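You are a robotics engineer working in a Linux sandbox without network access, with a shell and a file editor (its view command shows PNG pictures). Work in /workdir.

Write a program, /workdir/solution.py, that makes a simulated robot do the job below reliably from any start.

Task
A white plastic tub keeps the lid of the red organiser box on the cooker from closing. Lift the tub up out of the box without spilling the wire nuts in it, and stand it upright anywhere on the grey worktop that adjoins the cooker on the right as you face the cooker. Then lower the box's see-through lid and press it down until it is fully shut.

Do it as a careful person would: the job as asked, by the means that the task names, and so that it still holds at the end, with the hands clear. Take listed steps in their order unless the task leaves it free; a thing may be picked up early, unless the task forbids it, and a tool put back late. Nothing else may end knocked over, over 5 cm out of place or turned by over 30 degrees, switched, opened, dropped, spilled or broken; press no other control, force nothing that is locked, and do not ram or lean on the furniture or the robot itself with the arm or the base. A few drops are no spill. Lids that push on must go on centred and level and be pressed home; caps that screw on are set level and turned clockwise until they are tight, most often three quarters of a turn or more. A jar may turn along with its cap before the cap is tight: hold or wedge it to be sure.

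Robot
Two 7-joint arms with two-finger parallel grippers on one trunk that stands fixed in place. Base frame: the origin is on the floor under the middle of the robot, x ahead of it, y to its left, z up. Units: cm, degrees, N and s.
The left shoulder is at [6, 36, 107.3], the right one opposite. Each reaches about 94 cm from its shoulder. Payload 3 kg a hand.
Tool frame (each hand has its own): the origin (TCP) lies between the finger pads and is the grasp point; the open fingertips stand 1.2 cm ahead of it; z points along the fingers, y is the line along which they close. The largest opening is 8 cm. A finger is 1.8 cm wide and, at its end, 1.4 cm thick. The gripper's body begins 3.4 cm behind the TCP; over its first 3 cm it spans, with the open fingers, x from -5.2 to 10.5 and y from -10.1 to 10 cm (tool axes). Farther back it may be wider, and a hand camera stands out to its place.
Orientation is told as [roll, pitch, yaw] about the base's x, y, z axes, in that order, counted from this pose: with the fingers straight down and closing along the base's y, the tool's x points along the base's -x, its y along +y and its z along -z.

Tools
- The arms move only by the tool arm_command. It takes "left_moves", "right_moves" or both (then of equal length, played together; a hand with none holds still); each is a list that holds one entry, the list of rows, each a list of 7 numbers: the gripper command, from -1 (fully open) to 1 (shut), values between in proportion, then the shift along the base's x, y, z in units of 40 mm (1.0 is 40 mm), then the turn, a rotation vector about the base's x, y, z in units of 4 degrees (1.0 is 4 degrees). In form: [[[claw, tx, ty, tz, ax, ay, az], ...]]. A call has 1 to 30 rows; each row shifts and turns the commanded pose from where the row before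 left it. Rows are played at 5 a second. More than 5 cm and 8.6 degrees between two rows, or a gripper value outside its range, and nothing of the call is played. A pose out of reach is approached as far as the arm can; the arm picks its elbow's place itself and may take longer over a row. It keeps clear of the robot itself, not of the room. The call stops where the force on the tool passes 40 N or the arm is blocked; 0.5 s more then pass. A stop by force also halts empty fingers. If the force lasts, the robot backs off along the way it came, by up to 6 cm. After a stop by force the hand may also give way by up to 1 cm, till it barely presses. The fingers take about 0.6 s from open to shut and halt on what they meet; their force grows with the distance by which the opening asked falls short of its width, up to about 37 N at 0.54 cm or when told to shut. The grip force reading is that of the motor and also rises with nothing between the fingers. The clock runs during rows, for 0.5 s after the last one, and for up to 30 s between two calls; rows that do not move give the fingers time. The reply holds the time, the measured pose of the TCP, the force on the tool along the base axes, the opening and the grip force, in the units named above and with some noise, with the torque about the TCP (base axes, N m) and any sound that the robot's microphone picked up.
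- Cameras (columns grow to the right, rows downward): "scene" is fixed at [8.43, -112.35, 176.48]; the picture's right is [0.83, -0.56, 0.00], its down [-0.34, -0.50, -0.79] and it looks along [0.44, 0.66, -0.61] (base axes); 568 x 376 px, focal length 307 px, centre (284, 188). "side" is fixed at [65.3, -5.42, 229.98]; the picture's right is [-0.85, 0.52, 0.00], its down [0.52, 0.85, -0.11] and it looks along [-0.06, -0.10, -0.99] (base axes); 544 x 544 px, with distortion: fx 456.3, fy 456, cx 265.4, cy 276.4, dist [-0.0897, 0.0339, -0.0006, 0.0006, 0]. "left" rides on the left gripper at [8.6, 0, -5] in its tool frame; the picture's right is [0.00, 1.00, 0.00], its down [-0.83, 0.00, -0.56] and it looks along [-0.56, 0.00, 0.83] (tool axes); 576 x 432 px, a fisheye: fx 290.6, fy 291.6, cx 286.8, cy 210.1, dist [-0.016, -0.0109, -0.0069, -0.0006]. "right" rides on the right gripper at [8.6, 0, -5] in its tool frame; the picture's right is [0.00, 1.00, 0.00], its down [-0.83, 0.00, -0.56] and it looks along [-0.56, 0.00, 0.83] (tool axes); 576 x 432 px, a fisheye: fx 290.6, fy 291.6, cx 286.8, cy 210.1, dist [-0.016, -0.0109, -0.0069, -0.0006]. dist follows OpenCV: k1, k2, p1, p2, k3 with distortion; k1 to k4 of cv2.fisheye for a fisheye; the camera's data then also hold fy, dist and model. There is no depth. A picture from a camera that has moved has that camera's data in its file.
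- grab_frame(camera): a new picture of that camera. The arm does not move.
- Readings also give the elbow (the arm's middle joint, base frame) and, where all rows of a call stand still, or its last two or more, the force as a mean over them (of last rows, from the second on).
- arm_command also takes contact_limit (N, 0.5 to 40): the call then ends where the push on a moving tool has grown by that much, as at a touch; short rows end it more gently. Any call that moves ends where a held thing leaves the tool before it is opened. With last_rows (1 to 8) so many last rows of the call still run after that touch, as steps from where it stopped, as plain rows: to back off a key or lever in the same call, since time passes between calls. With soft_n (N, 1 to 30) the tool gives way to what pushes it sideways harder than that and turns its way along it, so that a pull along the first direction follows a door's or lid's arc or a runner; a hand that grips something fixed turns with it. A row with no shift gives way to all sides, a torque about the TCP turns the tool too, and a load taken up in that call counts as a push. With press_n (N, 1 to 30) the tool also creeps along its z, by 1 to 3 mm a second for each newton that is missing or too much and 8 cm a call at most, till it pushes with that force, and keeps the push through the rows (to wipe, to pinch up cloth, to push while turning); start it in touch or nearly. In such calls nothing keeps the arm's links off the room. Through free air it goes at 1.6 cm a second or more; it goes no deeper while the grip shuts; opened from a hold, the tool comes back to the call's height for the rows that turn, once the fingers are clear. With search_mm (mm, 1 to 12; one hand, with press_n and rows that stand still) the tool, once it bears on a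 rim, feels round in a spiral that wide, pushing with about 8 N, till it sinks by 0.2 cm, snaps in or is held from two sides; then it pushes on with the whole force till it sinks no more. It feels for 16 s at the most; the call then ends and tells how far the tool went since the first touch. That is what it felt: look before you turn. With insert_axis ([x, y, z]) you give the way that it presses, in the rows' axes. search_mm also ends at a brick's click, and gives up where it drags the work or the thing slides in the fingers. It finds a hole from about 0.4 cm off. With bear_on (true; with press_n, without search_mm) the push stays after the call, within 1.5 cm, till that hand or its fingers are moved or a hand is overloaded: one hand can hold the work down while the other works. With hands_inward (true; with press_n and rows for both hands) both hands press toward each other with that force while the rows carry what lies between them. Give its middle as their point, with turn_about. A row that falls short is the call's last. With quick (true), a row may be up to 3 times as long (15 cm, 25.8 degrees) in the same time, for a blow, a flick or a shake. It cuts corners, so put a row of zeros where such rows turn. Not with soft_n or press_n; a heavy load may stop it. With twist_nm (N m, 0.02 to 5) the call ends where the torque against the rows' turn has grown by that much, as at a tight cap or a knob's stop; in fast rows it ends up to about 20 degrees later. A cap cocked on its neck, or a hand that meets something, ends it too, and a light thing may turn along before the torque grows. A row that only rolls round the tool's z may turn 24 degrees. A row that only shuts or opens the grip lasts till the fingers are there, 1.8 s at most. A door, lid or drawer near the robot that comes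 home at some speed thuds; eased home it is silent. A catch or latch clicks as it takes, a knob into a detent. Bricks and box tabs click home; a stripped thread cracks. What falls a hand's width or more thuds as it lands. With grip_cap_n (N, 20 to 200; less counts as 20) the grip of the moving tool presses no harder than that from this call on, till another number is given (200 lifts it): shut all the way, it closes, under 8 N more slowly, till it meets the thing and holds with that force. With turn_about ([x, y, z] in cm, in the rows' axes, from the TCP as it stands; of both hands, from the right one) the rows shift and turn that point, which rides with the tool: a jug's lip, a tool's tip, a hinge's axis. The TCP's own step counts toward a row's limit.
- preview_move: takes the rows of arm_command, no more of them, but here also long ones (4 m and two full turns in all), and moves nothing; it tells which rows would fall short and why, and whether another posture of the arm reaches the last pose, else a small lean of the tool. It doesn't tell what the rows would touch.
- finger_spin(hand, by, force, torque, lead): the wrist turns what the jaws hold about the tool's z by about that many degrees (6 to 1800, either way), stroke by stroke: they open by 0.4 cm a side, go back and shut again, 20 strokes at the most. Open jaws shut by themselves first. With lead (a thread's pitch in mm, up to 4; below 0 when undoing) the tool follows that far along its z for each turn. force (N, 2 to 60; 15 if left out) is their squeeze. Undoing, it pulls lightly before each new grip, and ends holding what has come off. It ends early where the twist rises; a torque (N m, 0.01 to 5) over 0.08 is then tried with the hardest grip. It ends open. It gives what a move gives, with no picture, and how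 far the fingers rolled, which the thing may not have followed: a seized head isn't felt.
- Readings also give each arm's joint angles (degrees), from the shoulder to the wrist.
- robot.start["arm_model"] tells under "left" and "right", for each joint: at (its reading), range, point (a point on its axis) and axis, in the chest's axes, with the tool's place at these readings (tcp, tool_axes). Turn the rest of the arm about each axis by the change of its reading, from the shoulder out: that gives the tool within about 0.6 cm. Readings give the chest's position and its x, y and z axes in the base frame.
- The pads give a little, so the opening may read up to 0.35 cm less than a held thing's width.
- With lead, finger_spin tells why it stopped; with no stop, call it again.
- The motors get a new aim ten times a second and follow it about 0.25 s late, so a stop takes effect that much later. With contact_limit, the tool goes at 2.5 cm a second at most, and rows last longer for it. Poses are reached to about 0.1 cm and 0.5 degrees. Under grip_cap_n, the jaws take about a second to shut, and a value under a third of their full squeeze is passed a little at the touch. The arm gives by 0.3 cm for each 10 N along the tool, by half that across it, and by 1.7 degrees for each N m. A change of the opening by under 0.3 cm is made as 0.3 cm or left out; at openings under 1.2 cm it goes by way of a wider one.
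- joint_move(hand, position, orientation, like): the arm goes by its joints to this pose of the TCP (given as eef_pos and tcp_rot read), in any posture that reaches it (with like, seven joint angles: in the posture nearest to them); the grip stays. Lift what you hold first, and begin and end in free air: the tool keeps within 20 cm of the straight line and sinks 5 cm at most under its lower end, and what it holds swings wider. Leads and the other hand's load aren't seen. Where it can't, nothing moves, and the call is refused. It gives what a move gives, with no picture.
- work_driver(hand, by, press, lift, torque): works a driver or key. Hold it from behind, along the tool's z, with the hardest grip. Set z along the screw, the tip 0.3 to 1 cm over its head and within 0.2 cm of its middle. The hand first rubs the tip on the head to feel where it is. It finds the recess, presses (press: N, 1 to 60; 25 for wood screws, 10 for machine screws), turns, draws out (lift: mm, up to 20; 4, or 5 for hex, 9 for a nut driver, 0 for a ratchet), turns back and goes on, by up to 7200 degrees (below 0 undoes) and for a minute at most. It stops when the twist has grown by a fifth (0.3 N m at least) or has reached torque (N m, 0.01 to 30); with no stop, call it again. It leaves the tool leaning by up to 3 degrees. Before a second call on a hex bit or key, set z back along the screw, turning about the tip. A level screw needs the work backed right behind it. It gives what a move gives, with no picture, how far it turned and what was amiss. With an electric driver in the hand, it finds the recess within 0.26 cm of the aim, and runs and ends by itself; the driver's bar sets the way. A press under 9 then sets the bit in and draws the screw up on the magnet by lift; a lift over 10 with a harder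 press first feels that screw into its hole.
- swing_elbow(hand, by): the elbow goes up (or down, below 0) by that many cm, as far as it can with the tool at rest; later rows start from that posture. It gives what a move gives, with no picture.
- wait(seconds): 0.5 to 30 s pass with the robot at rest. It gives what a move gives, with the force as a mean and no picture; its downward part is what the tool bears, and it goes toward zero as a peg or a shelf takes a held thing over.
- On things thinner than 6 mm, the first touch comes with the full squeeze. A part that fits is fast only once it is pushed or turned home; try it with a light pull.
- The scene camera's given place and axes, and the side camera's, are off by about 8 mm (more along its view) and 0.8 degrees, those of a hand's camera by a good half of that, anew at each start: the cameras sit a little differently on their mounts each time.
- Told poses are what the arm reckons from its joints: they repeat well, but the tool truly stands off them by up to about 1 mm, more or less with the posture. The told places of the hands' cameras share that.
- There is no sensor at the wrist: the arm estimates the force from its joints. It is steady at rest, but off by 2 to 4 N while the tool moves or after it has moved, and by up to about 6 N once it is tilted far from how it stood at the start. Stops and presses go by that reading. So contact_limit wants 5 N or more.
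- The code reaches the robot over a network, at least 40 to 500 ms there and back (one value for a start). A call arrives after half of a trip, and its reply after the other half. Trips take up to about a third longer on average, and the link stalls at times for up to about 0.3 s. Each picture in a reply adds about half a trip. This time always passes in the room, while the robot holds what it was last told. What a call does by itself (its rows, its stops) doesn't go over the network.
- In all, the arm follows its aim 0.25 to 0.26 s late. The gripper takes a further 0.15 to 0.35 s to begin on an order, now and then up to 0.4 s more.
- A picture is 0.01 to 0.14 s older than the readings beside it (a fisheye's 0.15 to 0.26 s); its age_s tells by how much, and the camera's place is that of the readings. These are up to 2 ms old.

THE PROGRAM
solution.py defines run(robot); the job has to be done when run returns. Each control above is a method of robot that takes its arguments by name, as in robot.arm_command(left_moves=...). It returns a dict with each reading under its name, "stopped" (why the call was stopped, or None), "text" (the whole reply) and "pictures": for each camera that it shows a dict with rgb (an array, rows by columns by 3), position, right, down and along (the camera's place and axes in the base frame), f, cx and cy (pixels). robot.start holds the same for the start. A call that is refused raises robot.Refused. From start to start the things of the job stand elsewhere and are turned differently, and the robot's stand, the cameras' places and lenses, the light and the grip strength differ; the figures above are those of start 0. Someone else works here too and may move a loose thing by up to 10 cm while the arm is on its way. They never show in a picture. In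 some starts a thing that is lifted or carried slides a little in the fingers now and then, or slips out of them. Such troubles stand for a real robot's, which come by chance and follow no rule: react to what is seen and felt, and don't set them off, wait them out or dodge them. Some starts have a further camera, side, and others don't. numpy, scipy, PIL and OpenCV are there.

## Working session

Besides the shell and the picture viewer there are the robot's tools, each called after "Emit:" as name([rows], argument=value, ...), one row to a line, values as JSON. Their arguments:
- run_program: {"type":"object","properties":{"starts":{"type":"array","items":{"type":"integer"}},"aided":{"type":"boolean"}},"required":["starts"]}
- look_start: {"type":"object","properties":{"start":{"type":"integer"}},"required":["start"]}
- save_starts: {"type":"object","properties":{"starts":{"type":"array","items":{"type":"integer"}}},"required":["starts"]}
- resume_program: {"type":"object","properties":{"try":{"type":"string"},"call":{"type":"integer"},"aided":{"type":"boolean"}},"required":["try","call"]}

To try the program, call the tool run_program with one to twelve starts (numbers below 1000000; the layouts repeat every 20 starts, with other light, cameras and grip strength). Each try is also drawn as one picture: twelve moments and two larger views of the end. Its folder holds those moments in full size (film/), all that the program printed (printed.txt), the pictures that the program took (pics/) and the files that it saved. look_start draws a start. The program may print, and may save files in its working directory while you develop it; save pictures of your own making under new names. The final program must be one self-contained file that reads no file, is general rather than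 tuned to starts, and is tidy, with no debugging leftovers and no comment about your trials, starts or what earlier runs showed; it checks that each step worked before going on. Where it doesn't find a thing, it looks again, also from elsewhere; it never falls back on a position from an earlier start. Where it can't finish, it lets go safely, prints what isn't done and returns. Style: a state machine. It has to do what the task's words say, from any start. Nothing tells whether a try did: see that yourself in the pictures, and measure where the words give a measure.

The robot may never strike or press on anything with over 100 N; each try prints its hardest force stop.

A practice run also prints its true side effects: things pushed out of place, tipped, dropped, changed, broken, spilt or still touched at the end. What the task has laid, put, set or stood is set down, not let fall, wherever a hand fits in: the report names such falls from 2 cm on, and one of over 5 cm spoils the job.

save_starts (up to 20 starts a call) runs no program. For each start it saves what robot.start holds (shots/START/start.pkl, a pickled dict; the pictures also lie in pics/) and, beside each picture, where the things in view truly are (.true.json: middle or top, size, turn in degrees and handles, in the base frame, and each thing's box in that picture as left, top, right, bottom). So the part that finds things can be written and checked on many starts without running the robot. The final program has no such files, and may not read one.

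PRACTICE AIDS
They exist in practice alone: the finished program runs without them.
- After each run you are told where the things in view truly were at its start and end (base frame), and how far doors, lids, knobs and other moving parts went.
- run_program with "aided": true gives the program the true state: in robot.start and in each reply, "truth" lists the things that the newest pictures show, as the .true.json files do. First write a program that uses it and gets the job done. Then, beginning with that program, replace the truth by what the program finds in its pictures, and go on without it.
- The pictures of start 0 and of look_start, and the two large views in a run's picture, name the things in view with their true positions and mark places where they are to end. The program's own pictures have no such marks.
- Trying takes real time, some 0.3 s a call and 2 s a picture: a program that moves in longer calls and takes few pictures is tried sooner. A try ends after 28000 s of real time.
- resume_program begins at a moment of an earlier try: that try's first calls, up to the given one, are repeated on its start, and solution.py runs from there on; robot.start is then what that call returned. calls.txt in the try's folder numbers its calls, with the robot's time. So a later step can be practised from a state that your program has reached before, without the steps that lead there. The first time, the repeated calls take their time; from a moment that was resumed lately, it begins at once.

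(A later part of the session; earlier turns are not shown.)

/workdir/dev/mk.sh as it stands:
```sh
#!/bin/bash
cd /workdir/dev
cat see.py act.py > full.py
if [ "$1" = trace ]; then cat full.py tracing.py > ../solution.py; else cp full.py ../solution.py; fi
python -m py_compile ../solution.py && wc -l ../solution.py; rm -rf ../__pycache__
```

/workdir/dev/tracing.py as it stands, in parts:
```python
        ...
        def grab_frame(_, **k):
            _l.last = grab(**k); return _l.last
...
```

```bash
cd /workdir/dev; cat act.py
```

```text
# ------------------------------------------------------------------------------------ moving

def eased(poses, pace):
    """A pose for each row along straight legs, gathering speed up to pace cm a row and losing it again."""
    marks = np.cumsum([0.0, *(first.distance(second) for first, second in zip(poses, poses[1:]))])
    times = np.linspace(0.0, 1.0, max(int(1.5 * marks[-1] / pace), 4) + 2)[1:]
    places = np.interp(marks[-1] * times ** 2 * (3.0 - 2.0 * times), marks, np.arange(len(poses)))
    legs = np.minimum(places.astype(int), len(poses) - 2)
    return [poses[leg].towards(poses[leg + 1], place - leg) for leg, place in zip(legs, places)]


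class Hand:
    """One arm with its gripper and its camera."""

    def __init__(self, robot, side):
        self.robot, self.side, self.reading = robot, side, robot.start
        self.shoulder = np.add(robot.start["chest position"], robot.start["arm_model"][side]["point"][0])
        self.rest = Pose(self.shoulder + [30.0, self.shoulder[1] / 4, 28.0], FINGERS_DOWN)
        self.opening = FULL_OPENING
        self.mount = None
        self.clicks = 0

    @property
    def pose(self):
        rotation = Rotation.from_euler("xyz", self.reading[f"{self.side}_tcp_rot"], degrees=True)
        return Pose(np.array(self.reading[f"{self.side}_eef_pos"], float), rotation.as_matrix() @ FINGERS_DOWN)

    @property
    def width(self):
        return self.reading[f"{self.side}_gripper_width"]

    @property
    def holds(self):
        """Whether something as thin as the tub's wall keeps the shut fingers apart."""
        return self.opening == 0.0 and 0.1 < self.width < 1.2

    def twist(self, pose):
        """How far the hand is turned about its fingers from facing away from the shoulder."""
        outward = unit((pose.point - self.shoulder)[:2])
        return float(np.degrees(np.arccos(np.clip(-unit(pose.axes[:2, 0]) @ outward, -1, 1))))

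    def spare(self, pose):
        """How much reach the arm has left at a pose."""
        wrist = pose.place(np.array([0.0, 0.0, -WRIST_BACK])) - self.shoulder
        return ARM_LENGTH - float(np.hypot(np.linalg.norm(wrist[:2]) - WRIST_ASIDE, wrist[2]))

    def is_at(self, pose, within=0.6):
        return self.pose.distance(pose) < within and np.linalg.norm(self.pose.turn_to(pose)) < 4.0 * within

    def play(self, steps, **options):
        """Plays steps of a shift and a turn; returns whether nothing stopped them."""
        rows = [[1.0 - 2.0 * self.opening / FULL_OPENING, *(step / ROW_UNIT).tolist()] for step in steps]
        for first in range(0, len(rows), ROWS_PER_CALL):
            moves = {f"{self.side}_moves": [rows[first:first + ROWS_PER_CALL]]}
            self.reading = self.robot.arm_command(**moves, **options)
            self.clicks += any(line.startswith("heard") and "click" in line
                               for line in self.reading["text"].splitlines())
            if self.reading["stopped"]:
                return False
        return True

    def move(self, *poses, pace=3.0, **options):
        """Goes straight from pose to pose, by pace cm a row at most; returns whether it got to the last."""
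        steps, last = [], self.pose
        for pose in poses:
            step = np.append(pose.point - last.point, last.turn_to(pose))
            count = int(max(np.linalg.norm(step[:3]) / pace, np.linalg.norm(step[3:]) / min(4.0 * pace, 6.0))) + 1
            steps += [step / count] * count
            last = pose
        return self.play(steps + [np.zeros(6)], **options) and self.is_at(last)

    def feel(self, goal, pace):
        """Goes gently towards a pose; returns whether it touched something, by stopping twice at one place."""
        stop = None
        for _ in range(5):
            if self.move(goal, pace=pace, contact_limit=TOUCH_FORCE) or not self.reading["stopped"]:
                return False
            if stop is not None and self.is_at(stop, 0.3):
                break
            stop = self.pose
        return True

    def grip(self, opening):
        self.opening = opening
        self.play(np.zeros((5, 6)), grip_cap_n=PINCH_FORCE)

    def look(self):
        """A new picture. The first one that shows the open fingers well also tells the camera's mount."""
        picture = self.robot.grab_frame(camera=self.side)["pictures"][self.side]
        if self.mount is None and self.opening == FULL_OPENING:
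            self.mount = find_mount(View(picture, np.zeros(3)), self.pose, self.width)
        return View(picture, np.zeros(3) if self.mount is None else self.mount)


@dataclass
class Pinch:
    """A way to take the tub by its wall, and the spot on the worktop that it is carried to."""
    hand: Hand
    azimuth: float      # of the place on the rim
    lean: int           # of the fingers, along the wall
    flip: int           # which finger goes inside
    spot: np.ndarray
    gap: float = CARRY_GAP

    @property
    def depth(self):
        return PINCH_DEPTHS[abs(self.lean)]

    def pose(self, tub, height=0.0):
        """The fingers deep astride the wall, or drawn up along it by this height."""
        outward = heading(self.azimuth)
        wall = turn(np.cross(UP, outward), TUB_TAPER)
        down, across = wall @ -UP, wall @ outward
        closing, fingers = self.flip * across, turn(across, self.lean) @ down
        frame = tub.frame
        return Pose(frame.place(TUB_RADIUS * outward + (self.depth - height) * down),
                    frame.axes @ np.column_stack([np.cross(closing, fingers), closing, fingers]))

    def route(self, box, tub):
        """The places of the tub's rim: up, along the box past its end, down again, over the spot."""
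        x, y, _ = box.local(tub.rim + LIFT_DRIFT * heading(self.azimuth))
        high = self.gap + TUB_HEIGHT
        low, past = high - BOX_HEIGHT, -(BOX_WIDTH / 2 + TUB_RADIUS + 1.5)
        legs = [(x, y, high), (x, past, high), (x, past - 6.0, low)] if y > past + 1.5 else [(x, y, low)]
        return [*box.place(legs), self.spot + high * UP]

    def cost(self, box, tub):
        """How awkward the pinch is on the whole way to its spot; infinite where the hand would not fit."""
        grasp = self.pose(tub)
        poses = [self.pose(tub, HOVER), grasp, *(carrying(tub, grasp, rim) for rim in self.route(box, tub)),
                 self.pose(Tub(self.spot + TUB_HEIGHT * UP, UP), HOVER)]
        spare, twist = min(map(self.hand.spare, poses)), max(map(self.hand.twist, poses))
        if spare < REACH_SPARE or twist > 100.0:
            return np.inf
        hull = np.vstack([first.towards(second, share).place(HAND_HULL)
                          for first, second in zip(poses, poses[1:]) for share in (0.0, 0.33, 0.67, 1.0)])
        lid_gap = box.lid_distance(hull)
        if lid_gap < 2.0 or box.gap_under(hull) < 1.5:
            return np.inf
        return (8.0 * (PINCH_DEPTHS[0] - self.depth) + 0.5 * max(4.0 - spare, 0.0) + max(5.0 - lid_gap, 0.0)
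                + twist / 60)


def carrying(tub, pose, rim):
    """Where a hand that holds the tub at pose has to be for the tub to be upright with its rim there."""
    righting = tub.frame.axes.T
    return Pose(rim + righting @ (pose.point - tub.rim), righting @ pose.axes)


def plan_pinch(hands, box, tub, worktop):
    """The least awkward pinch and spot, or None. The outer finger goes into a corner of the compartment."""
    leans = sorted({sign * lean for lean in PINCH_DEPTHS for sign in (1, -1)})
    best, least = None, np.inf
    for room, room_cost in WORKTOP_ROOM.items():
        spot = worktop.spot(room, tub.foot)
        if spot is None or room_cost > least:
            continue
        for choice in product(hands, box.yaw + np.array(CORNERS), leans, (1, -1)):
            pinch = Pinch(*choice, spot)
            cost = room_cost + pinch.cost(box, tub)
            if cost < least:
                best, least = pinch, cost
    return best


def lid_sweep(box, lean):
    """The poses that put shut fingers behind the lid's tab, and those that draw the lid down from there.

    The fingers lean by this share of the lid's angle.
    """
    def pose(angle, radius, off):
        return Pose(box.on_lid(angle, [radius, 0.0, off]), box.hand_axes(lean * angle))

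    middle = LID_LENGTH + TAB_LENGTH / 2
    return ([pose(box.lid, middle + 4.5, 3.0), pose(box.lid, middle, 2.6)],
            [pose(angle, middle - 0.2, 1.4) for angle in np.linspace(box.lid, LID_LOW / 2, 16)])


# ------------------------------------------------------------------------------------ the job

class State(Enum):
    FIND_BOX = auto()
    FIND_WORKTOP = auto()
    SURVEY = auto()
    FIND_TUB = auto()
    APPROACH_TUB = auto()
    PINCH_TUB = auto()
    CARRY_TUB = auto()
    SET_TUB_DOWN = auto()
    LOWER_LID = auto()
    PRESS_LID = auto()
    DONE = auto()
    STUCK = auto()


class Job:
    """The state machine: each state's method does one step, checks it and returns the next state."""

    def __init__(self, robot):
        self.robot = robot
        self.hands = (Hand(robot, "left"), Hand(robot, "right"))
        self.hand = self.hands[0]
        self.box = self.worktop = self.tub = self.pinch = None
        self.tub_stands = self.latched = False
        self.visits = Counter()

    def run(self):
        steps = {
            State.FIND_BOX: self.find_box, State.FIND_WORKTOP: self.find_worktop, State.SURVEY: self.survey,
            State.FIND_TUB: self.find_tub, State.APPROACH_TUB: self.approach_tub, State.PINCH_TUB: self.pinch_tub,
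            State.CARRY_TUB: self.carry_tub, State.SET_TUB_DOWN: self.set_tub_down,
            State.LOWER_LID: self.lower_lid, State.PRESS_LID: self.press_lid,
        }
        state = last = State.FIND_BOX
        while state in steps and self.visits[state] < MOST_VISITS:
            self.visits[state] += 1
            try:
                state, last = steps[state](), state
            except self.robot.Refused as refusal:
                print(f"A call was refused: {refusal}")
                state, last = State.STUCK, state
        self.finish(state is State.DONE, last)

    # Helpers.

    def lane(self, pose):
        """The nearest pose in the free air before the box."""
        if self.box is None:
            return pose
        x, y, z = self.box.local(pose.point)
        return Pose(self.box.place([min(x, -LANE_AHEAD), y, max(z, LANE_HEIGHT)]), pose.axes)

    def travel(self, hand, goal):
        """Takes an empty hand to a pose by way of the lane; returns whether it got there."""
        return hand.is_at(goal) or hand.move(self.lane(hand.pose), self.lane(goal), goal) or (
            not hand.reading["stopped"] and hand.move(goal))

    def use(self, hand):
        """Makes room for a hand by sending the other one to rest."""
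        self.hand = hand
        for other in self.hands:
            if other is not hand:
                self.travel(other, other.rest)

    def look_for(self, find, poses):
        """Looks from one pose after the other until find makes something of a picture; else None."""
        for pose in poses:
            self.travel(self.hand, pose)
            found = find(self.hand.look())
            if found is not None:
                return found
        return None

    def viewpoints(self, aside, lean):
        """Poses in the lane that look towards the back, this far to the left of the box's middle."""
        return [Pose(self.box.place([x, aside + y, z]), self.box.hand_axes(lean))
                for x, y, z in ((-22, 0, 30), (-20, 8, 26), (-20, -8, 26), (-27, 0, 35))]

    def see_tub_again(self):
        """Takes a new look at the tub; returns how far it is from where it was thought to be."""
        tub = find_tub(self.hand.look(), self.tub.rim, 12.0)
        if tub is None:
            return np.inf
        moved, self.tub = float(np.linalg.norm(tub.rim - self.tub.rim)), tub
        return moved

    def tub_over_worktop(self):
        """Whether the tub has about as much worktop round it as its spot has."""
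        return (self.pinch is not None
                and self.worktop.room_at(self.tub.foot) > self.worktop.room_at(self.pinch.spot) - 2.5)

    def touch_down(self):
        """Lowers the held tub till it bears on something; returns whether it does."""
        before, floor = self.hand.pose, self.box.top[2] - BOX_HEIGHT - 2.5
        touched = self.hand.feel(before.shifted((floor - self.tub.foot[2]) * UP), pace=0.2)
        self.tub = self.tub.carried(before, self.hand.pose)
        return touched

    def let_go(self):
        """Opens the fingers and draws them up out of the tub."""
        self.hand.grip(PINCH_OPENING)
        along_wall = self.pinch.pose(self.tub, HOVER).point - self.pinch.pose(self.tub).point
        self.hand.move(self.hand.pose.shifted(along_wall), pace=1.0)

    # States.

    def find_box(self):
        """Looks for the box from where each hand is, then from its rest, turned to either side."""
        self.box = None
        for hand in self.hands:
            self.hand = hand
            around = [Pose(hand.rest.point, turn(UP, yaw) @ turn([0, 1, 0], -20.0) @ FINGERS_DOWN)
                      for yaw in (0.0, 35.0, -35.0)]
            self.box = self.look_for(find_box, [hand.pose, *around])
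            if self.box is not None:
                return State.FIND_WORKTOP if self.worktop is None else State.SURVEY
        return State.STUCK

    def find_worktop(self):
        """Maps the free part of the worktop to the right of the box."""
        self.use(self.hands[1])
        self.worktop = self.look_for(lambda view: find_worktop(view, self.box), self.viewpoints(-45.0, 0.0))
        return State.STUCK if self.worktop is None else State.SURVEY

    def survey(self):
        """Measures the box and its lid anew, and picks what is to be done next."""
        def measure(view):
            box = find_box(view, self.box) or self.box
            angle = find_lid(view, box)
            return None if angle is None else Box(box.top, box.yaw, angle)

        poses = self.viewpoints(0.0, 20.0)
        self.use(max(self.hands, key=lambda hand: hand.spare(poses[0])))
        box = self.look_for(measure, poses)
        if box is None:
            return State.FIND_BOX if self.visits[State.FIND_BOX] < 3 else State.STUCK
        self.box = box
        if not self.tub_stands:
            return State.FIND_TUB
        if box.lid > LID_LOW:
            return State.LOWER_LID
        shut = box.lid < (LID_LATCHED if self.latched else LID_SHUT)
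        return State.DONE if shut and self.visits[State.PRESS_LID] else State.PRESS_LID

    def find_tub(self):
        """Finds the tub, round its last place or in the box, and sees whether it stands on the worktop."""
        level = self.box.top[2] - BOX_HEIGHT
        middle = np.append((self.box.top if self.tub is None else self.tub.rim)[:2], level + TUB_HEIGHT)
        tub = self.look_for(lambda view: find_tub(view, middle, 20.0, np.arange(-1.2, 5.0, 0.6)),
                            [self.hand.pose, *self.viewpoints(self.box.local(middle)[1], 10.0)])
        if tub is None:
            return State.STUCK
        self.tub = tub
        self.tub_stands = self.tub_over_worktop() and tub.tilt < 8.0 and abs(tub.foot[2] - level) < 2.0
        return State.SURVEY if self.tub_stands else State.APPROACH_TUB

    def approach_tub(self):
        """Brings the open fingers over the wall, looking on the way whether the tub is still there."""
        self.pinch = plan_pinch(self.hands, self.box, self.tub, self.worktop)
        if self.pinch is None:
            return State.STUCK
        self.use(self.pinch.hand)
        self.hand.opening = PINCH_OPENING
        if not self.travel(self.hand, self.lane(self.pinch.pose(self.tub, HOVER))) or self.see_tub_again() > 2.5:
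            return State.SURVEY
        for _ in range(3):
            if not self.hand.move(self.pinch.pose(self.tub, HOVER), contact_limit=10):
                break
            moved = self.see_tub_again()
            if moved < 0.6:
                return State.PINCH_TUB
            if moved > 2.5:
                break
        return State.SURVEY

    def pinch_tub(self):
        """Lowers the fingers astride the wall and shuts them, a little higher if they touch the box."""
        goal = self.pinch.pose(self.tub)
        if self.hand.feel(goal, pace=0.4):
            self.hand.move(self.hand.pose.shifted(0.3 * UP))
        if self.hand.pose.distance(goal) < self.pinch.depth - 1.0:
            self.hand.grip(0.0)
        if self.hand.holds:
            return State.CARRY_TUB
        self.let_go()
        return State.SURVEY

    def carry_tub(self):
        """Lifts the tub clear of the box and carries it upright in one smooth move; higher if that was blocked."""
        before = self.hand.pose
        route = [carrying(self.tub, before, rim) for rim in self.pinch.route(self.box, self.tub)]
        self.hand.move(*eased([before, route[0]], LIFT_PACE), *eased(route, CARRY_PACE), pace=CARRY_PACE)
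        self.tub = self.tub.carried(before, self.hand.pose)
        if not self.hand.holds:
            self.let_go()
            return State.FIND_TUB
        if self.tub_over_worktop():
            return State.SET_TUB_DOWN
        self.pinch.gap += 2.0
        return State.CARRY_TUB

    def set_tub_down(self):
        """Lets go once the worktop bears the tub, however far that has slid in the fingers."""
        if not self.touch_down() and self.hand.holds:
            return State.CARRY_TUB
        self.let_go()
        return State.FIND_TUB

    def lower_lid(self):
        """Hooks shut fingers behind the lid's tab and follows its arc till the lid is nearly shut."""
        self.latched = False
        for lean in (0.35, 0.45, 0.55, 0.65):
            hook, arc = lid_sweep(self.box, lean)
            spare = {hand: min(map(hand.spare, hook + arc)) for hand in self.hands}
            if max(spare.values()) > 2.0 * REACH_SPARE:
                break
        else:
            return State.STUCK
        self.use(max(spare, key=spare.get))
        self.hand.opening = 0.0
        if self.travel(self.hand, hook[0]) and self.hand.move(hook[1], pace=0.5, contact_limit=10):
            self.hand.move(*arc, pace=0.8, contact_limit=25)
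        self.hand.move(self.hand.pose.shifted(4.0 * self.box.lid_axes(self.box.lid_towards(self.hand.pose.point))[2]))
        return State.SURVEY

    def press_lid(self):
        """Presses on the lid over its catch, harder each time, till the catch clicks."""
        shut = Pose(self.box.on_lid(0.0, [PRESS_RADIUS, 0.0, LID_SKIN + FINGERTIP]), self.box.hand_axes(0.0))
        over = shut.shifted((PRESS_RADIUS * np.tan(np.radians(max(self.box.lid, 0.0))) + 2.5) * UP)
        self.use(max(self.hands, key=lambda hand: hand.spare(shut)))
        self.hand.opening = 0.0
        if not self.travel(self.hand, over):
            return State.SURVEY
        clicks = self.hand.clicks
        for force in PRESS_FORCES:
            self.hand.move(shut.shifted(2.0 * UP), pace=0.4, contact_limit=force)
            self.hand.move(shut.shifted(-2.0 * UP), pace=0.14, contact_limit=force)
            if self.hand.clicks > clicks:
                self.latched = True
                break
        self.hand.move(over.shifted(3.0 * UP), pace=1.0)
        return State.SURVEY

    def finish(self, done, last):
        """Leaves both hands empty and clear, and tells what is not done."""
        try:
            if self.hand.holds:
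                self.touch_down()
                self.let_go()
            for hand in self.hands:
                self.travel(hand, hand.rest)
        except self.robot.Refused as refusal:
            print(f"The hands could not be cleared: {refusal}")
        if done:
            print("Done: the tub stands on the worktop and the lid is shut.")
        else:
            tub = "" if self.tub_stands else "standing the tub on the worktop and "
            print(f"Stopped at {last.name}. Not done: {tub}pressing the lid shut.")


def run(robot):
    Job(robot).run()
```

```bash
cd /workdir; cat > dev/diag.py <<'EOF'
import numpy as np
def run(robot):
    r = robot.grab_frame(camera='right')
    T = r['truth']; c = [t for t in T if 'cup' in t['name']][0]; p = np.array(c['centre'])
    print('rel', (p - r['right_eef_pos']).round(2), 'z', p[2], 'tilt', c.get('tilt'), 'w', r['right_gripper_width'], 'nut tilts', [t['tilt'] for t in T if 'nut' in t['name'] and np.linalg.norm((np.array(t['centre']) - p)[:2]) < 4.5 and abs(t['centre'][2] - p[2]) < 4])
EOF
cp dev/diag.py solution.py; ls runs | tail -12; for s in 1400 1412; do echo == $s; sed -n 10,24p runs/041_start$s/calls.txt | cut -c1-170; done
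```

```text
040_start200
040_start203
041_start1400
041_start1401
041_start1402
041_start1403
041_start1404
041_start1406
041_start1407
041_start1409
041_start1410
041_start1412
== 1400
10 23.0 s arm_command
11 23.2 s grab_frame
12 30.0 s arm_command
13 30.1 s grab_frame
14 35.0 s arm_command
15 37.4 s arm_command
16 42.5 s arm_command
17 47.9 s arm_command
18 49.2 s arm_command
19 51.3 s arm_command
20 53.7 s arm_command
21 53.8 s grab_frame
22 58.8 s arm_command
23 62.0 s arm_command
24 62.2 s grab_frame
== 1412
10 27.0 s arm_command
11 27.3 s grab_frame
12 34.4 s arm_command
13 34.6 s grab_frame
14 39.7 s arm_command
15 42.2 s arm_command
16 47.6 s arm_command
17 53.2 s arm_command
18 54.7 s arm_command
19 56.8 s arm_command
20 59.4 s arm_command
21 59.6 s grab_frame
22 64.8 s arm_command
23 68.8 s arm_command
24 69.1 s grab_frame
```

Emit:
resume_program(try="041_start1400", call=16, aided=true)

```text
start 1400: the program crashed; ended at 43 s after 1 calls; force stops 0; side effects: wire nut tipped; wire nut tipped; wire nut tipped; wire nut was pushed out of place; wire nut was pushed out of place; wire nut was pushed out of place; picture: runs/042_start1400/film.png
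truly, at the start (base frame, cm): empty mixing cup middle [63.0, 20.0, 97.2], turned 0.0 degrees; right worktop top [88.0, -55.0, 92.2], turned 0.0 degrees; screw organiser lid middle [77.2, 20.0, 110.0], turned to 72.0 degrees (shut 0.0, open 100.0)
truly, at the end (base frame, cm): empty mixing cup middle [70.1, -22.3, 100.5], turned 2.0 degrees; right worktop top [88.0, -55.0, 92.2], turned 0.0 degrees; screw organiser lid middle [77.2, 20.0, 110.0], turned to 72.0 degrees (shut 0.0, open 100.0); wire nut middle [71.0, -24.5, 97.4], turned -45.0 degrees; wire nut middle [72.7, -22.5, 97.5], turned 10.0 degrees; near base cabinet drawer middle [81.2, -34.8, 77.2], slid to 0.0 (shut 0.0, open 36.0); wire nut middle [65.4, 5.6, 94.4], turned -94.0 degrees; wire nut middle [60.9, 5.5, 94.4], turned -93.0 degrees; cabinet knob middle [72.7, 6.0, 94.5], turned -88.0 degrees; cabinet knob middle [77.1, 6.0, 94.5], turned -85.0 degrees; range oven dial middle [55.0, 4.3, 85.2], turned to 0.0 degrees (shut 0.0, open 260.0); cabinet knob middle [72.9, 10.1, 94.5], turned -87.0 degrees; wire nut middle [65.1, 10.4, 94.4], turned -93.0 degrees; wire nut middle [60.7, 10.5, 94.4], turned -95.0 degrees; cabinet knob middle [77.2, 10.5, 94.5], turned -89.0 degrees; old hinge middle [75.2, 18.0, 93.7], turned -93.0 degrees
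truly, parts that move: screw organiser lid turns from 0 (shut) to 100 (open) degrees: 72 at the start, 72 to 72 on the way, 72 at the end; range front right knob turns from 180 (shut) to 0 (open) degrees: 180 at the start, 180 to 180 on the way, 180 at the end; near base cabinet drawer slides from 0 (shut) to 360 (open) mm: 0 at the start, 0 to 0 on the way, 0 at the end; range oven dial turns from 0 (shut) to 260 (open) degrees: 0 at the start, 0 to 0 on the way, 0 at the end
Traceback (most recent call last):
  File "solution.py", line 5, in run
    print('rel', (p - r['right_eef_pos']).round(2), 'z', p[2], 'tilt', c.get('tilt'), 'w', r['right_gripper_width'], 'nut tilts', [t['tilt'] for t in T if 'nut' in t['name'] and np.linalg.norm((np.array(t['centre']) - p)[:2]) < 4.5 and abs(t['centre'][2] - p[2]) < 4])
                      ~^^^^^^^^^^^^^^^^^
KeyError: 'right_eef_pos'
```

Emit:
resume_program(try="041_start1412", call=16, aided=true)

```text
start 1412: the program crashed; ended at 48 s after 1 calls; force stops 0; side effects: wire nut tipped; wire nut tipped; wire nut tipped; wire nut tipped; wire nut was pushed out of place; wire nut was pushed out of place; picture: runs/043_start1412/film.png
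truly, at the start (base frame, cm): empty mixing cup middle [60.1, 10.0, 97.2], turned 0.0 degrees; right worktop top [88.0, -65.0, 92.2], turned 0.0 degrees; screw organiser lid middle [74.3, 10.0, 110.0], turned to 71.9 degrees (shut 0.0, open 100.0)
truly, at the end (base frame, cm): empty mixing cup middle [69.6, -32.1, 100.4], turned -3.0 degrees; right worktop top [88.0, -65.0, 92.2], turned 0.0 degrees; screw organiser lid middle [74.3, 10.0, 110.0], turned to 71.9 degrees (shut 0.0, open 100.0); cabinet knob middle [69.8, -4.0, 94.5], turned -88.0 degrees; cabinet knob middle [74.2, -4.0, 94.5], turned -85.0 degrees; cabinet knob middle [70.0, 0.1, 94.5], turned -87.0 degrees; wire nut middle [62.2, 0.4, 94.4], turned -93.0 degrees; range oven dial middle [55.0, -5.7, 85.2], turned to 0.0 degrees (shut 0.0, open 260.0); cabinet knob middle [74.3, 0.5, 94.5], turned -89.0 degrees; wire nut middle [57.8, 0.5, 94.4], turned -95.0 degrees; near base cabinet drawer middle [81.2, -44.8, 77.2], slid to 0.0 (shut 0.0, open 36.0); old hinge middle [72.3, 8.0, 93.7], turned -93.0 degrees; screw organiser middle [65.8, 10.0, 95.2], turned -90.0 degrees; old hinge middle [72.0, 12.2, 93.7], turned -88.0 degrees; range front right knob middle [55.0, 9.9, 85.2], turned to 180.0 degrees (shut 180.0, open 0.0)
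truly, parts that move: screw organiser lid turns from 0 (shut) to 100 (open) degrees: 71.9 at the start, 71.9 to 71.9 on the way, 71.9 at the end; range front right knob turns from 180 (shut) to 0 (open) degrees: 180 at the start, 180 to 180 on the way, 180 at the end; range back right knob turns from 180 (shut) to 0 (open) degrees: 180 at the start, 180 to 180 on the way, 180 at the end; range oven dial turns from 0 (shut) to 260 (open) degrees: 0 at the start, 0 to 0 on the way, 0 at the end; near base cabinet drawer slides from 0 (shut) to 360 (open) mm: 0 at the start, 0 to 0 on the way, 0 at the end
Traceback (most recent call last):
  File "solution.py", line 5, in run
    print('rel', (p - r['right_eef_pos']).round(2), 'z', p[2], 'tilt', c.get('tilt'), 'w', r['right_gripper_width'], 'nut tilts', [t['tilt'] for t in T if 'nut' in t['name'] and np.linalg.norm((np.array(t['centre']) - p)[:2]) < 4.5 and abs(t['centre'][2] - p[2]) < 4])
                      ~^^^^^^^^^^^^^^^^^
KeyError: 'right_eef_pos'
```

Emit:
resume_program(try="041_start1400", call=15, aided=true)

```text
start 1400: the program crashed; ended at 38 s after 1 calls; force stops 0; side effects: tint cup is still touched; picture: runs/044_start1400/film.png
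truly, at the start (base frame, cm): empty mixing cup middle [63.0, 20.0, 97.2], turned 0.0 degrees; right worktop top [88.0, -55.0, 92.2], turned 0.0 degrees; screw organiser lid middle [77.2, 20.0, 110.0], turned to 72.0 degrees (shut 0.0, open 100.0)
truly, at the end (base frame, cm): empty mixing cup middle [62.8, 20.0, 97.2], turned 2.0 degrees; right worktop top [88.0, -55.0, 92.2], turned 0.0 degrees; screw organiser lid middle [77.2, 20.0, 110.0], turned to 72.0 degrees (shut 0.0, open 100.0); wire nut middle [64.1, 18.8, 94.8], turned 2.0 degrees; wire nut middle [64.0, 21.3, 94.8], turned 3.0 degrees; wire nut middle [60.7, 10.5, 94.4], turned -95.0 degrees; wire nut middle [65.1, 10.4, 94.4], turned -93.0 degrees; screw organiser middle [68.7, 20.0, 95.2], turned -90.0 degrees; wire nut middle [60.9, 5.5, 94.4], turned -93.0 degrees; wire nut middle [60.6, 29.6, 94.4], turned -89.0 degrees; wire nut middle [65.4, 5.6, 94.4], turned -94.0 degrees; wire nut middle [65.5, 29.5, 94.4], turned -85.0 degrees; range front right knob middle [55.0, 19.9, 85.2], turned to 180.0 degrees (shut 180.0, open 0.0); cabinet knob middle [72.9, 10.1, 94.5], turned -87.0 degrees; old hinge middle [75.2, 18.0, 93.7], turned -93.0 degrees; old hinge middle [74.9, 22.2, 93.7], turned -88.0 degrees
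truly, parts that move: screw organiser lid turns from 0 (shut) to 100 (open) degrees: 72 at the start, 72 to 72 on the way, 72 at the end; range front right knob turns from 180 (shut) to 0 (open) degrees: 180 at the start, 180 to 180 on the way, 180 at the end
Traceback (most recent call last):
  File "solution.py", line 5, in run
    print('rel', (p - r['right_eef_pos']).round(2), 'z', p[2], 'tilt', c.get('tilt'), 'w', r['right_gripper_width'], 'nut tilts', [t['tilt'] for t in T if 'nut' in t['name'] and np.linalg.norm((np.array(t['centre']) - p)[:2]) < 4.5 and abs(t['centre'][2] - p[2]) < 4])
                      ~^^^^^^^^^^^^^^^^^
KeyError: 'right_eef_pos'
```

Emit:
resume_program(try="041_start1412", call=15, aided=true)

```text
start 1412: the program crashed; ended at 43 s after 1 calls; force stops 0; side effects: tint cup is still touched; picture: runs/045_start1412/film.png
truly, at the start (base frame, cm): empty mixing cup middle [60.1, 10.0, 97.2], turned 0.0 degrees; right worktop top [88.0, -65.0, 92.2], turned 0.0 degrees; screw organiser lid middle [74.3, 10.0, 110.0], turned to 71.9 degrees (shut 0.0, open 100.0)
truly, at the end (base frame, cm): empty mixing cup middle [60.0, 9.9, 97.3], turned -3.0 degrees; right worktop top [88.0, -65.0, 92.2], turned 0.0 degrees; screw organiser lid middle [74.3, 10.0, 110.0], turned to 71.9 degrees (shut 0.0, open 100.0); wire nut middle [57.7, 19.6, 94.4], turned -89.0 degrees; screw organiser middle [65.8, 10.0, 95.2], turned -90.0 degrees; wire nut middle [57.8, 24.1, 94.4], turned -90.0 degrees; wire nut middle [57.8, 0.5, 94.4], turned -95.0 degrees; wire nut middle [62.2, 24.2, 94.4], turned -89.0 degrees; range front right knob middle [55.0, 9.9, 85.2], turned to 180.0 degrees (shut 180.0, open 0.0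); wire nut middle [62.2, 0.4, 94.4], turned -93.0 degrees; cabinet knob middle [70.0, 19.7, 94.5], turned -96.0 degrees; old hinge middle [72.0, 12.2, 93.7], turned -88.0 degrees; old hinge middle [72.3, 8.0, 93.7], turned -93.0 degrees; cabinet knob middle [70.0, 24.0, 94.5], turned -90.0 degrees; wire nut middle [58.0, -4.5, 94.4], turned -93.0 degrees; cabinet knob middle [70.0, 0.1, 94.5], turned -87.0 degrees
truly, parts that move: screw organiser lid turns from 0 (shut) to 100 (open) degrees: 71.9 at the start, 71.9 to 71.9 on the way, 71.9 at the end; range front right knob turns from 180 (shut) to 0 (open) degrees: 180 at the start, 180 to 180 on the way, 180 at the end; range back right knob turns from 180 (shut) to 0 (open) degrees: 180 at the start, 180 to 180 on the way, 180 at the end
Traceback (most recent call last):
  File "solution.py", line 5, in run
    print('rel', (p - r['right_eef_pos']).round(2), 'z', p[2], 'tilt', c.get('tilt'), 'w', r['right_gripper_width'], 'nut tilts', [t['tilt'] for t in T if 'nut' in t['name'] and np.linalg.norm((np.array(t['centre']) - p)[:2]) < 4.5 and abs(t['centre'][2] - p[2]) < 4])
                      ~^^^^^^^^^^^^^^^^^
KeyError: 'right_eef_pos'
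```

```bash
cd /workdir/dev; ./mk.sh; md5sum ../solution.py; cd ..; ls runs/041_start1400; ls runs | sed 's/_start.*//' | sort | uniq -c | awk '{printf "%s:%s ", $2, $1}'; echo; grep -n "PINCH_FORCE *=" dev/*.py; sed -n 1,110p dev/see.py
```

```text
889 ../solution.py
1ad46735c0f2a72a6cb4dd21948bcabd  ../solution.py
calls.txt
film
film.png
pics
printed.txt
solution.py
002:1 003:1 004:8 005:4 006:10 007:2 008:3 009:4 010:1 011:1 012:2 013:1 014:1 015:1 016:1 017:1 018:1 019:6 020:3 021:5 022:3 023:5 024:12 025:12 026:12 027:1 028:1 029:1 030:2 031:1 032:1 033:6 034:4 035:3 036:6 037:6 038:2 039:4 040:2 041:10 042:1 043:1 044:1 045:1 
dev/exp_a.py:7:    PINCH_DEPTHS[0] = depth; PINCH_FORCE = cap
dev/final_041.py:39:PINCH_FORCE = 20
dev/full.py:39:PINCH_FORCE = 20
dev/see.py:39:PINCH_FORCE = 20
dev/see_slant.py:39:PINCH_FORCE = 20
dev/see_v1.py:38:PINCH_FORCE = 20
dev/see_v2.py:39:PINCH_FORCE = 20
dev/see_v3.py:39:PINCH_FORCE = 20
"""Takes the tub out of the organiser box, stands it on the worktop and presses the lid shut.

Units are cm, degrees and N, in the robot's base frame. Only the shapes of the things are known
beforehand; their places come from the hand cameras and from touch. Job is the state machine.
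"""
from collections import Counter
from dataclasses import dataclass
from enum import Enum, auto
from itertools import product

import cv2
import numpy as np
from scipy import ndimage
from scipy.optimize import least_squares
from scipy.spatial.transform import Rotation

UP = np.array([0.0, 0.0, 1.0])

# The things.
BOX_DEPTH, BOX_WIDTH, BOX_HEIGHT, BOX_WALL = 23.8, 36.0, 4.6, 0.6
DIVIDER_ASIDE, DIVIDER_DROP = 6.0, 0.2
CORNERS = (47.0, 133.0, 227.0, 313.0)   # of a compartment, as seen from its middle
HINGE_BACK, HINGE_RISE = 12.25, 0.9
LID_LENGTH, LID_SKIN, TAB_LENGTH, TAB_WIDTH = 24.4, 0.4, 2.1, 8.0
TUB_RADIUS, TUB_HEIGHT, TUB_TAPER = 4.38, 8.0, 6.4

# The arm, and the gripper in its tool frame.
ARM_LENGTH, WRIST_BACK, WRIST_ASIDE = 71.9, 20.7, 8.8
ROW_UNIT, ROWS_PER_CALL = 4.0, 30
FULL_OPENING, FINGERTIP = 8.0, 1.2
PAD_CORNER = (0.75, 0.95, 1.1)
FINGERS_DOWN = np.diag([-1.0, 1.0, -1.0])
HAND_HULL = np.array([*product(np.linspace(-5.2, 10.5, 6), np.linspace(-10.1, 10.1, 7), (-3.4, -6.4)),
                      *product((-6.0, 0.0, 6.0), (-6.0, 0.0, 6.0), np.arange(-26.0, -8.0, 4.0))])

# The handling.
PINCH_DEPTHS = {0: 2.7, 8: 2.5, 16: 2.1, 24: 1.6}   # of the TCP under the rim, by the fingers' lean
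PINCH_OPENING = 1.8
PINCH_FORCE = 20
HOVER = 7.5                 # of the hand over the pinch, where it takes its last look
LIFT_DRIFT = 0.8            # of the tub towards the hand while it is lifted, as its wall slopes
CARRY_GAP = 4.0             # of the tub's foot over what it passes: more than it can slide in the fingers
LIFT_PACE, CARRY_PACE = 2.2, 4.6    # cm a row
TOUCH_FORCE = 6
WORKTOP_ROOM = {16.0: 0.0, 14.0: 0.5, 12.5: 1.5, 11.0: 4.0, 8.5: 10.0}     # beside the tub's middle, and its cost
ROOM_AHEAD = 0.7            # the share of that room that is wanted before and behind the tub
REACH_SPARE = 1.0           # of the wrist, short of a stretched arm
LID_LOW = 16.0              # the angle under which the lid is pressed
LID_SHUT, LID_LATCHED = 1.2, 3.2    # the angles under which it looks shut, without and with a click
PRESS_RADIUS = 23.0         # of the fingertips from the hinge
PRESS_FORCES = (22, 30, 38)
LANE_AHEAD, LANE_HEIGHT = 18.0, 20.0    # of the free air before the box, where the hands travel
MOST_VISITS = 8             # to one state


def unit(vector):
    return vector / np.linalg.norm(vector, axis=-1, keepdims=True)


def heading(degrees):
    """Level unit vectors at these angles from the base's x."""
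    angle = np.radians(degrees)
    return np.stack([np.cos(angle), np.sin(angle), np.zeros_like(angle)], axis=-1)


def turn(axis, degrees):
    return Rotation.from_rotvec(np.radians(degrees) * np.asarray(axis, float)).as_matrix()


def level_grid(middle, steps):
    return middle + np.stack(np.broadcast_arrays(steps[:, None], steps[None, :], 0.0), axis=-1)


def segments(ends, spacing):
    """Points along straight segments, and their tangents."""
    points, tangents = [], []
    for first, last in np.asarray(ends, float):
        count = max(2, int(np.linalg.norm(last - first) / spacing))
        points.append(np.linspace(first, last, count))
        tangents.append(np.tile(unit(last - first), (count, 1)))
    return np.vstack(points), np.vstack(tangents)


@dataclass
class Pose:
    """A place of the TCP, with the tool's axes as columns."""
    point: np.ndarray
    axes: np.ndarray

    def shifted(self, by):
        return Pose(self.point + by, self.axes)

    def turn_to(self, other):
        return Rotation.from_matrix(other.axes @ self.axes.T).as_rotvec(degrees=True)

    def towards(self, other, share):
        return Pose(self.point + share * (other.point - self.point), turn(self.turn_to(other), share) @ self.axes)

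    def distance(self, other):
        return float(np.linalg.norm(other.point - self.point))

    def place(self, points):
        return self.point + points @ self.axes.T


@dataclass
class Box:
    """The organiser: the middle of its open top, the way from front to hinge, the lid's angle."""
    top: np.ndarray
    yaw: float
```

```bash
cd /workdir/dev; ls -lt | head -50; cat mkexp.sh; cat sum.py | head -60
```

```text
total 464
-rw-r--r-- 1 agent agent 41020 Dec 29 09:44 full.py
-rw-r--r-- 1 agent agent   436 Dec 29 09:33 diag.py
-rw-r--r-- 1 agent agent 41020 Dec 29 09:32 final_041.py
-rw-r--r-- 1 agent agent  1064 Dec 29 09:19 t13.py
-rw-r--r-- 1 agent agent  1640 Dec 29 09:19 inj.py
-rw-r--r-- 1 agent agent 20086 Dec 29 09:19 act.py
-rw-r--r-- 1 agent agent 20934 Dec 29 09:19 see.py
-rw-r--r-- 1 agent agent   791 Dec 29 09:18 t16.py
-rw-r--r-- 1 agent agent  2261 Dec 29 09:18 t15.py
-rw-r--r-- 1 agent agent  2097 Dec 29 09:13 exp.py
-rw-r--r-- 1 agent agent 21131 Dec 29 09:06 see_slant.py
-rw-r--r-- 1 agent agent 19834 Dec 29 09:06 act_slant.py
-rw-r--r-- 1 agent agent   579 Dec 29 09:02 ev.py
-rw-r--r-- 1 agent agent   784 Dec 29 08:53 t14.py
-rw-r--r-- 1 agent agent 20938 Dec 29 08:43 see_v3.py
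-rw-r--r-- 1 agent agent 19702 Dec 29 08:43 act_v3.py
-rwxr-xr-x 1 agent agent   132 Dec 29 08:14 mkinj.sh
-rw-r--r-- 1 agent agent  2465 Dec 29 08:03 exp_a.py
-rw-r--r-- 1 agent agent 20887 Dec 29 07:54 see_v2.py
-rw-r--r-- 1 agent agent 19021 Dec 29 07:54 act_v2.py
-rw-r--r-- 1 agent agent   548 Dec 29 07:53 sum.py
-rw-r--r-- 1 agent agent   812 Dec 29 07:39 t12.py
-rw-r--r-- 1 agent agent  1119 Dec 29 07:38 t11.py
-rw-r--r-- 1 agent agent   660 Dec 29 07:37 t10.py
-rw-r--r-- 1 agent agent  1452 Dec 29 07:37 t9.py
-rw-r--r-- 1 agent agent   960 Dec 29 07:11 t8.py
-rw-r--r-- 1 agent agent 20300 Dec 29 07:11 see_v1.py
-rw-r--r-- 1 agent agent 18012 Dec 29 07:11 act_v1.py
-rwxr-xr-x 1 agent agent   122 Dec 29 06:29 mkexp.sh
-rwxr-xr-x 1 agent agent   279 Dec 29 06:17 nuts.sh
-rw-r--r-- 1 agent agent   656 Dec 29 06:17 slide.py
-rw-r--r-- 1 agent agent  2737 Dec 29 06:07 tracing.py
-rw-r--r-- 1 agent agent   735 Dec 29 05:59 lk.py
-rwxr-xr-x 1 agent agent   241 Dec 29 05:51 mk.sh
-rw-r--r-- 1 agent agent  1124 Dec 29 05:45 t7.py
-rw-r--r-- 1 agent agent  2752 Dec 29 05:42 t6.py
-rw-r--r-- 1 agent agent   792 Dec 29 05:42 t5.py
-rw-r--r-- 1 agent agent 14206 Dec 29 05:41 p_head.py
-rw-r--r-- 1 agent agent  1566 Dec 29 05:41 t4.py
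-rw-r--r-- 1 agent agent  1964 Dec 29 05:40 t3.py
-rw-r--r-- 1 agent agent   792 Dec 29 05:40 t1.py
-rw-r--r-- 1 agent agent  1666 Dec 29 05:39 t2.py
-rw-r--r-- 1 agent agent  1968 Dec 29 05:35 e3.py
-rw-r--r-- 1 agent agent   466 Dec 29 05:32 mos.py
-rw-r--r-- 1 agent agent  2102 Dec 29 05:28 base.py
-rw-r--r-- 1 agent agent  2500 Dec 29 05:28 e2.py
-rw-r--r-- 1 agent agent  1263 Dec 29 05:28 ov.py
-rw-r--r-- 1 agent agent  2028 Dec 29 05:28 cam.py
-rw-r--r-- 1 agent agent   997 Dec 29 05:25 e1.py
#!/bin/bash
cd /workdir/dev; cat see.py act.py > full.py; (cat full.py; echo "VARIANT = $1"; cat exp.py) > ../solution.py
import re,sys,glob,os
for d in sorted(sum([glob.glob(f'/workdir/runs/{p}_start*') for p in sys.argv[1:]],[])):
    L=open(d+'/trace.txt').read().split('\n')
    z=lambda l: float(re.search(r'\[[-\d.]+, [-\d.]+, ([-\d.]+)\]',l).group(1))
    i=[k for k,l in enumerate(L) if l.startswith('== pinch_tub')][0]; j=[k for k,l in enumerate(L) if l.startswith('== set_tub_down')][0]
    ws=[re.search(r' w ([\d.]+)',l).group(1) for l in L[i-1:j-3] if ' w ' in l]
    print(os.path.basename(d),'z %.2f'%z(L[i-1]),'slide %.2f'%(z(L[j-2])-z(L[i-1])+1.0),*ws)
```

```bash
cd /workdir/dev; cat exp_a.py; echo ------; cat exp.py; echo -----; for r in 004 005 006 007 008 009 010 011 012 013 014 015 016 017 018 019 020 021 022 023 024 025 026 033 034 035 036 037 039 041; do d=$(ls -d ../runs/${r}_start* | head -1); echo "$r: starts $(ls -d ../runs/${r}_start* | sed 's/.*start//' | tr '\n' ' ') | $(grep -h -m1 '^PINCH_FORCE' $d/solution.py) $(grep -h -m1 '^VARIANT' $d/solution.py) $(grep -h -m1 '^LIFT_PACE' $d/solution.py | cut -c1-36)"; done
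```

```text
# ---- experiment: one pinch variant, ordinary carry across the box and back
def run(robot):
    off, depth, opening, cap, pretilt = VARIANT
    global PINCH_FORCE
    PINCH_DEPTHS[0] = depth; PINCH_FORCE = cap
    job = Job(robot)
    out = open('exp.txt', 'w')
    def things(hand):
        T = hand.reading['truth']; c = [t for t in T if 'cup' in t['name']][0]; p = np.array(c['centre'])
        nuts = [(np.array(t['centre']) - p, t['tilt']) for t in T if 'nut' in t['name'] and np.linalg.norm((np.array(t['centre']) - p)[:2]) < 4.5 and abs(t['centre'][2] - p[2]) < 4]
        return p, c['tilt'], nuts
    c = np.array([t for t in robot.start['truth'] if 'cup' in t['name']][0]['centre'])
    side = 'right' if c[1] < 22 else 'left'
    azimuth, flip = (180 + off, -1) if side == 'right' else (180 - off, 1)
    job.box = Box(c + [5.85, 0, 0.1], 0.0, 72.0); tub = Tub(c + 4 * UP, UP)
    hand = job.hands[side == 'right']; job.use(hand); hand.opening = opening
    pinch = Pinch(hand, azimuth, 0, flip, None)
    job.travel(hand, pinch.pose(tub, HOVER + 6)); robot.grab_frame(camera=side)
    hand.move(pinch.pose(tub, HOVER)); hand.move(pinch.pose(tub), pace=0.4, contact_limit=6)
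    print(VARIANT, side, 'off %.2f' % hand.pose.distance(pinch.pose(tub)), file=out)
    hand.grip(0.0); grasp = hand.pose; last = None
    def note(tag):
        nonlocal last
        p, tilt, nuts = things(hand); rel = p - hand.pose.point
        state = np.concatenate([rel, [tilt / 10, hand.width * 3], *[n for n, _ in nuts]])
        if last is None or len(state) != len(last) or np.abs(state - last).max() > 0.125:
            print(tag, hand.reading['time'], 'w', hand.width, 'rel', *rel.round(2), 't', tilt, '|', *[f'{n[0]:.1f},{n[1]:.1f}' + ('X' if t > 45 else '') for n, t in nuts], file=out, flush=True)
            last = state
        return any(t > 45 for _, t in nuts)
    note('shut')
    if pretilt:
        edge = tub.foot + 3.5 * heading(azimuth); R = turn(np.cross(UP, heading(azimuth)), pretilt)
        grasp = Pose(edge + R @ (grasp.point - edge), R @ grasp.axes)
        hand.move(grasp.shifted(0.1 * UP), pace=0.4); note('tilt')
    hand.move(grasp.shifted(7 * UP), pace=1.0)
    for k, y in enumerate([0, -8, -16, -24, -32]):
        if k: hand.move(grasp.shifted([0, y, 7]), pace=1.0)
        if not hand.holds or note(f'{k}'): break
    last = None; note('end')
    hand.move(hand.pose.shifted([-22, 0, 25]), Pose(hand.rest.point, hand.pose.axes))
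------


# ---- experiment: pictures of the held tub with known slides and twists
import pickle
def run(robot):
    job = Job(robot); log = []
    def cup(hand):
        c = [t for t in hand.reading['truth'] if 'cup' in t['name']][0]; return np.array(c['centre']), c['tilt']
    c = np.array([t for t in robot.start['truth'] if 'cup' in t['name']][0]['centre'])
    side = 'right' if c[1] < 22 else 'left'
    azimuth, flip = (227., -1) if side == 'right' else (133., 1)
    job.box = Box(c + [5.85, 0, 0.1], 0.0, 72.0); tub = Tub(c + 4 * UP, UP)
    hand = job.hands[side == 'right']; hand.look(); job.use(hand); hand.opening = 1.8
    pinch = Pinch(hand, azimuth, 0, flip, None)
    job.travel(hand, pinch.pose(tub, HOVER + 6)); robot.grab_frame(camera=side)
    hand.move(pinch.pose(tub, HOVER))
    cases = [(0, 0), (0.5, 6), (1.2, -9), (2.4, 0)] if side == 'right' else [(0, 0), (0.4, -5), (1.5, 12), (2.8, -3)]
    for slide, twist in cases:
        tub = Tub(cup(hand)[0] + 4 * UP, UP)
        nominal = pinch.pose(tub); grasp = pinch.pose(tub, slide)
        grasp = Pose(grasp.point, turn(grasp.axes[:, 1], twist) @ grasp.axes)
        hand.move(grasp, pace=0.6); hand.grip(0.0); grasp = hand.pose
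        up = nominal.shifted((7.5 + slide * 0) * UP)
        for goal in [up] + ([up.shifted([3, -42, 0]), up.shifted([3, -42, -3])] if slide != cases[-1][0] else []):
            hand.move(goal, pace=2.5)
            picture = robot.grab_frame(camera=side)['pictures'][side]
            think, true = tub.carried(nominal, hand.pose), tub.carried(grasp, hand.pose)
            log.append(dict(picture=picture, mount=hand.mount, point=hand.pose.point, axes=hand.pose.axes, think=(think.rim, think.axis), true=(true.rim, true.axis), cup=cup(hand), case=(slide, twist)))
        pickle.dump(log, open('held.pkl', 'wb'))
        if slide != cases[-1][0]: hand.move(up.shifted([3, -42, 0]), up, pace=2.5)
        hand.move(grasp.shifted(3 * UP), grasp, pace=0.6); hand.grip(1.8)
    hand.move(hand.pose.shifted([0, 0, 10]), hand.pose.shifted([-20, 0, 25]), hand.rest)
    robot.grab_frame(camera=side)
-----
004: starts 20 22 24 25 28 31 32 35  |   
005: starts 40 43 49 52  | PINCH_FORCE = 20  
006: starts 101 102 103 104 106 107 109 110 113 117  | PINCH_FORCE = 20  
007: starts 102 109  | PINCH_FORCE = 20  
008: starts 102 106 109  | PINCH_FORCE = 200  
009: starts 102 106 107 43  | PINCH_FORCE = 20 VARIANT = ('right', 270., 24., -1, 1.4, 0.) 
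010: starts 102  | PINCH_FORCE = 20 VARIANT = ('right', 180., 0., 1, 1.4, 12.) 
011: starts 102  | PINCH_FORCE = 20 VARIANT = ('right', 225., 0., -1, 2.4, 0.) 
012: starts 102 107  | PINCH_FORCE = 20 VARIANT = ('right', 225., 8., -1, 2.3, 0.) 
013: starts 102  | PINCH_FORCE = 20 VARIANT = ('right', 225., 0., -1, 1.4, 0.) 
014: starts 102  | PINCH_FORCE = 20 VARIANT = ('right', 180., 0., 1, 2.1, 0.) 
015: starts 102  | PINCH_FORCE = 20 VARIANT = ('right', 270., 20., -1, 2.0, 0.) 
016: starts 102  | PINCH_FORCE = 20 VARIANT = ('right', 225., 0., -1, 2.0, 0.) 
017: starts 102  | PINCH_FORCE = 20 VARIANT = ('right', 225., 0., -1, 2.7, 0.) 
018: starts 102  | PINCH_FORCE = 20 VARIANT = ('left', 135., 0., 1, 2.4, 0.) 
019: starts 102 106 107 109 110 43  | PINCH_FORCE = 20  
020: starts 107 109 43  | PINCH_FORCE = 20  
021: starts 102 106 107 109 43  | PINCH_FORCE = 20 VARIANT = (38.6, 2.6, 1.5, 20, 0) 
022: starts 102 109 43  | PINCH_FORCE = 20 VARIANT = (38.6, 2.6, 1.5, 20, 6) 
023: starts 102 106 107 109 43  | PINCH_FORCE = 20 VARIANT = (45, 2.7, 1.6, 200, 0) 
024: starts 102 106 107 109 200 201 203 208 212 213 214 43  | PINCH_FORCE = 20  
025: starts 300 301 302 303 304 306 307 309 310 312 313 315  | PINCH_FORCE = 20  
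026: starts 102 107 109 201 300 301 304 306 307 313 315 43  | PINCH_FORCE = 20  LIFT_PACE, CARRY_PACE = 2.2, 4.6    
033: starts 300 301 304 306 307 315  | PINCH_FORCE = 20  LIFT_PACE, CARRY_PACE = 2.2, 4.6    
034: starts 300 301 307 315  | PINCH_FORCE = 20  LIFT_PACE, CARRY_PACE = 2.2, 4.6    
035: starts 102 300 315  | PINCH_FORCE = 20 VARIANT = (7.0, 3.1) LIFT_PACE, CARRY_PACE = 2.2, 4.6    
036: starts 102 109 300 301 306 315  | PINCH_FORCE = 20 VARIANT = (3.0, 3.1) LIFT_PACE, CARRY_PACE = 2.2, 4.6    
037: starts 102 109 300 301 306 315  | PINCH_FORCE = 20 VARIANT = (0.0, 3.1) LIFT_PACE, CARRY_PACE = 2.2, 4.6    
039: starts 200 203 208 213  | PINCH_FORCE = 20 VARIANT = 0 LIFT_PACE, CARRY_PACE = 2.2, 4.6    
041: starts 1400 1401 1402 1403 1404 1406 1407 1409 1410 1412  | PINCH_FORCE = 20  LIFT_PACE, CARRY_PACE = 2.2, 4.6    
```

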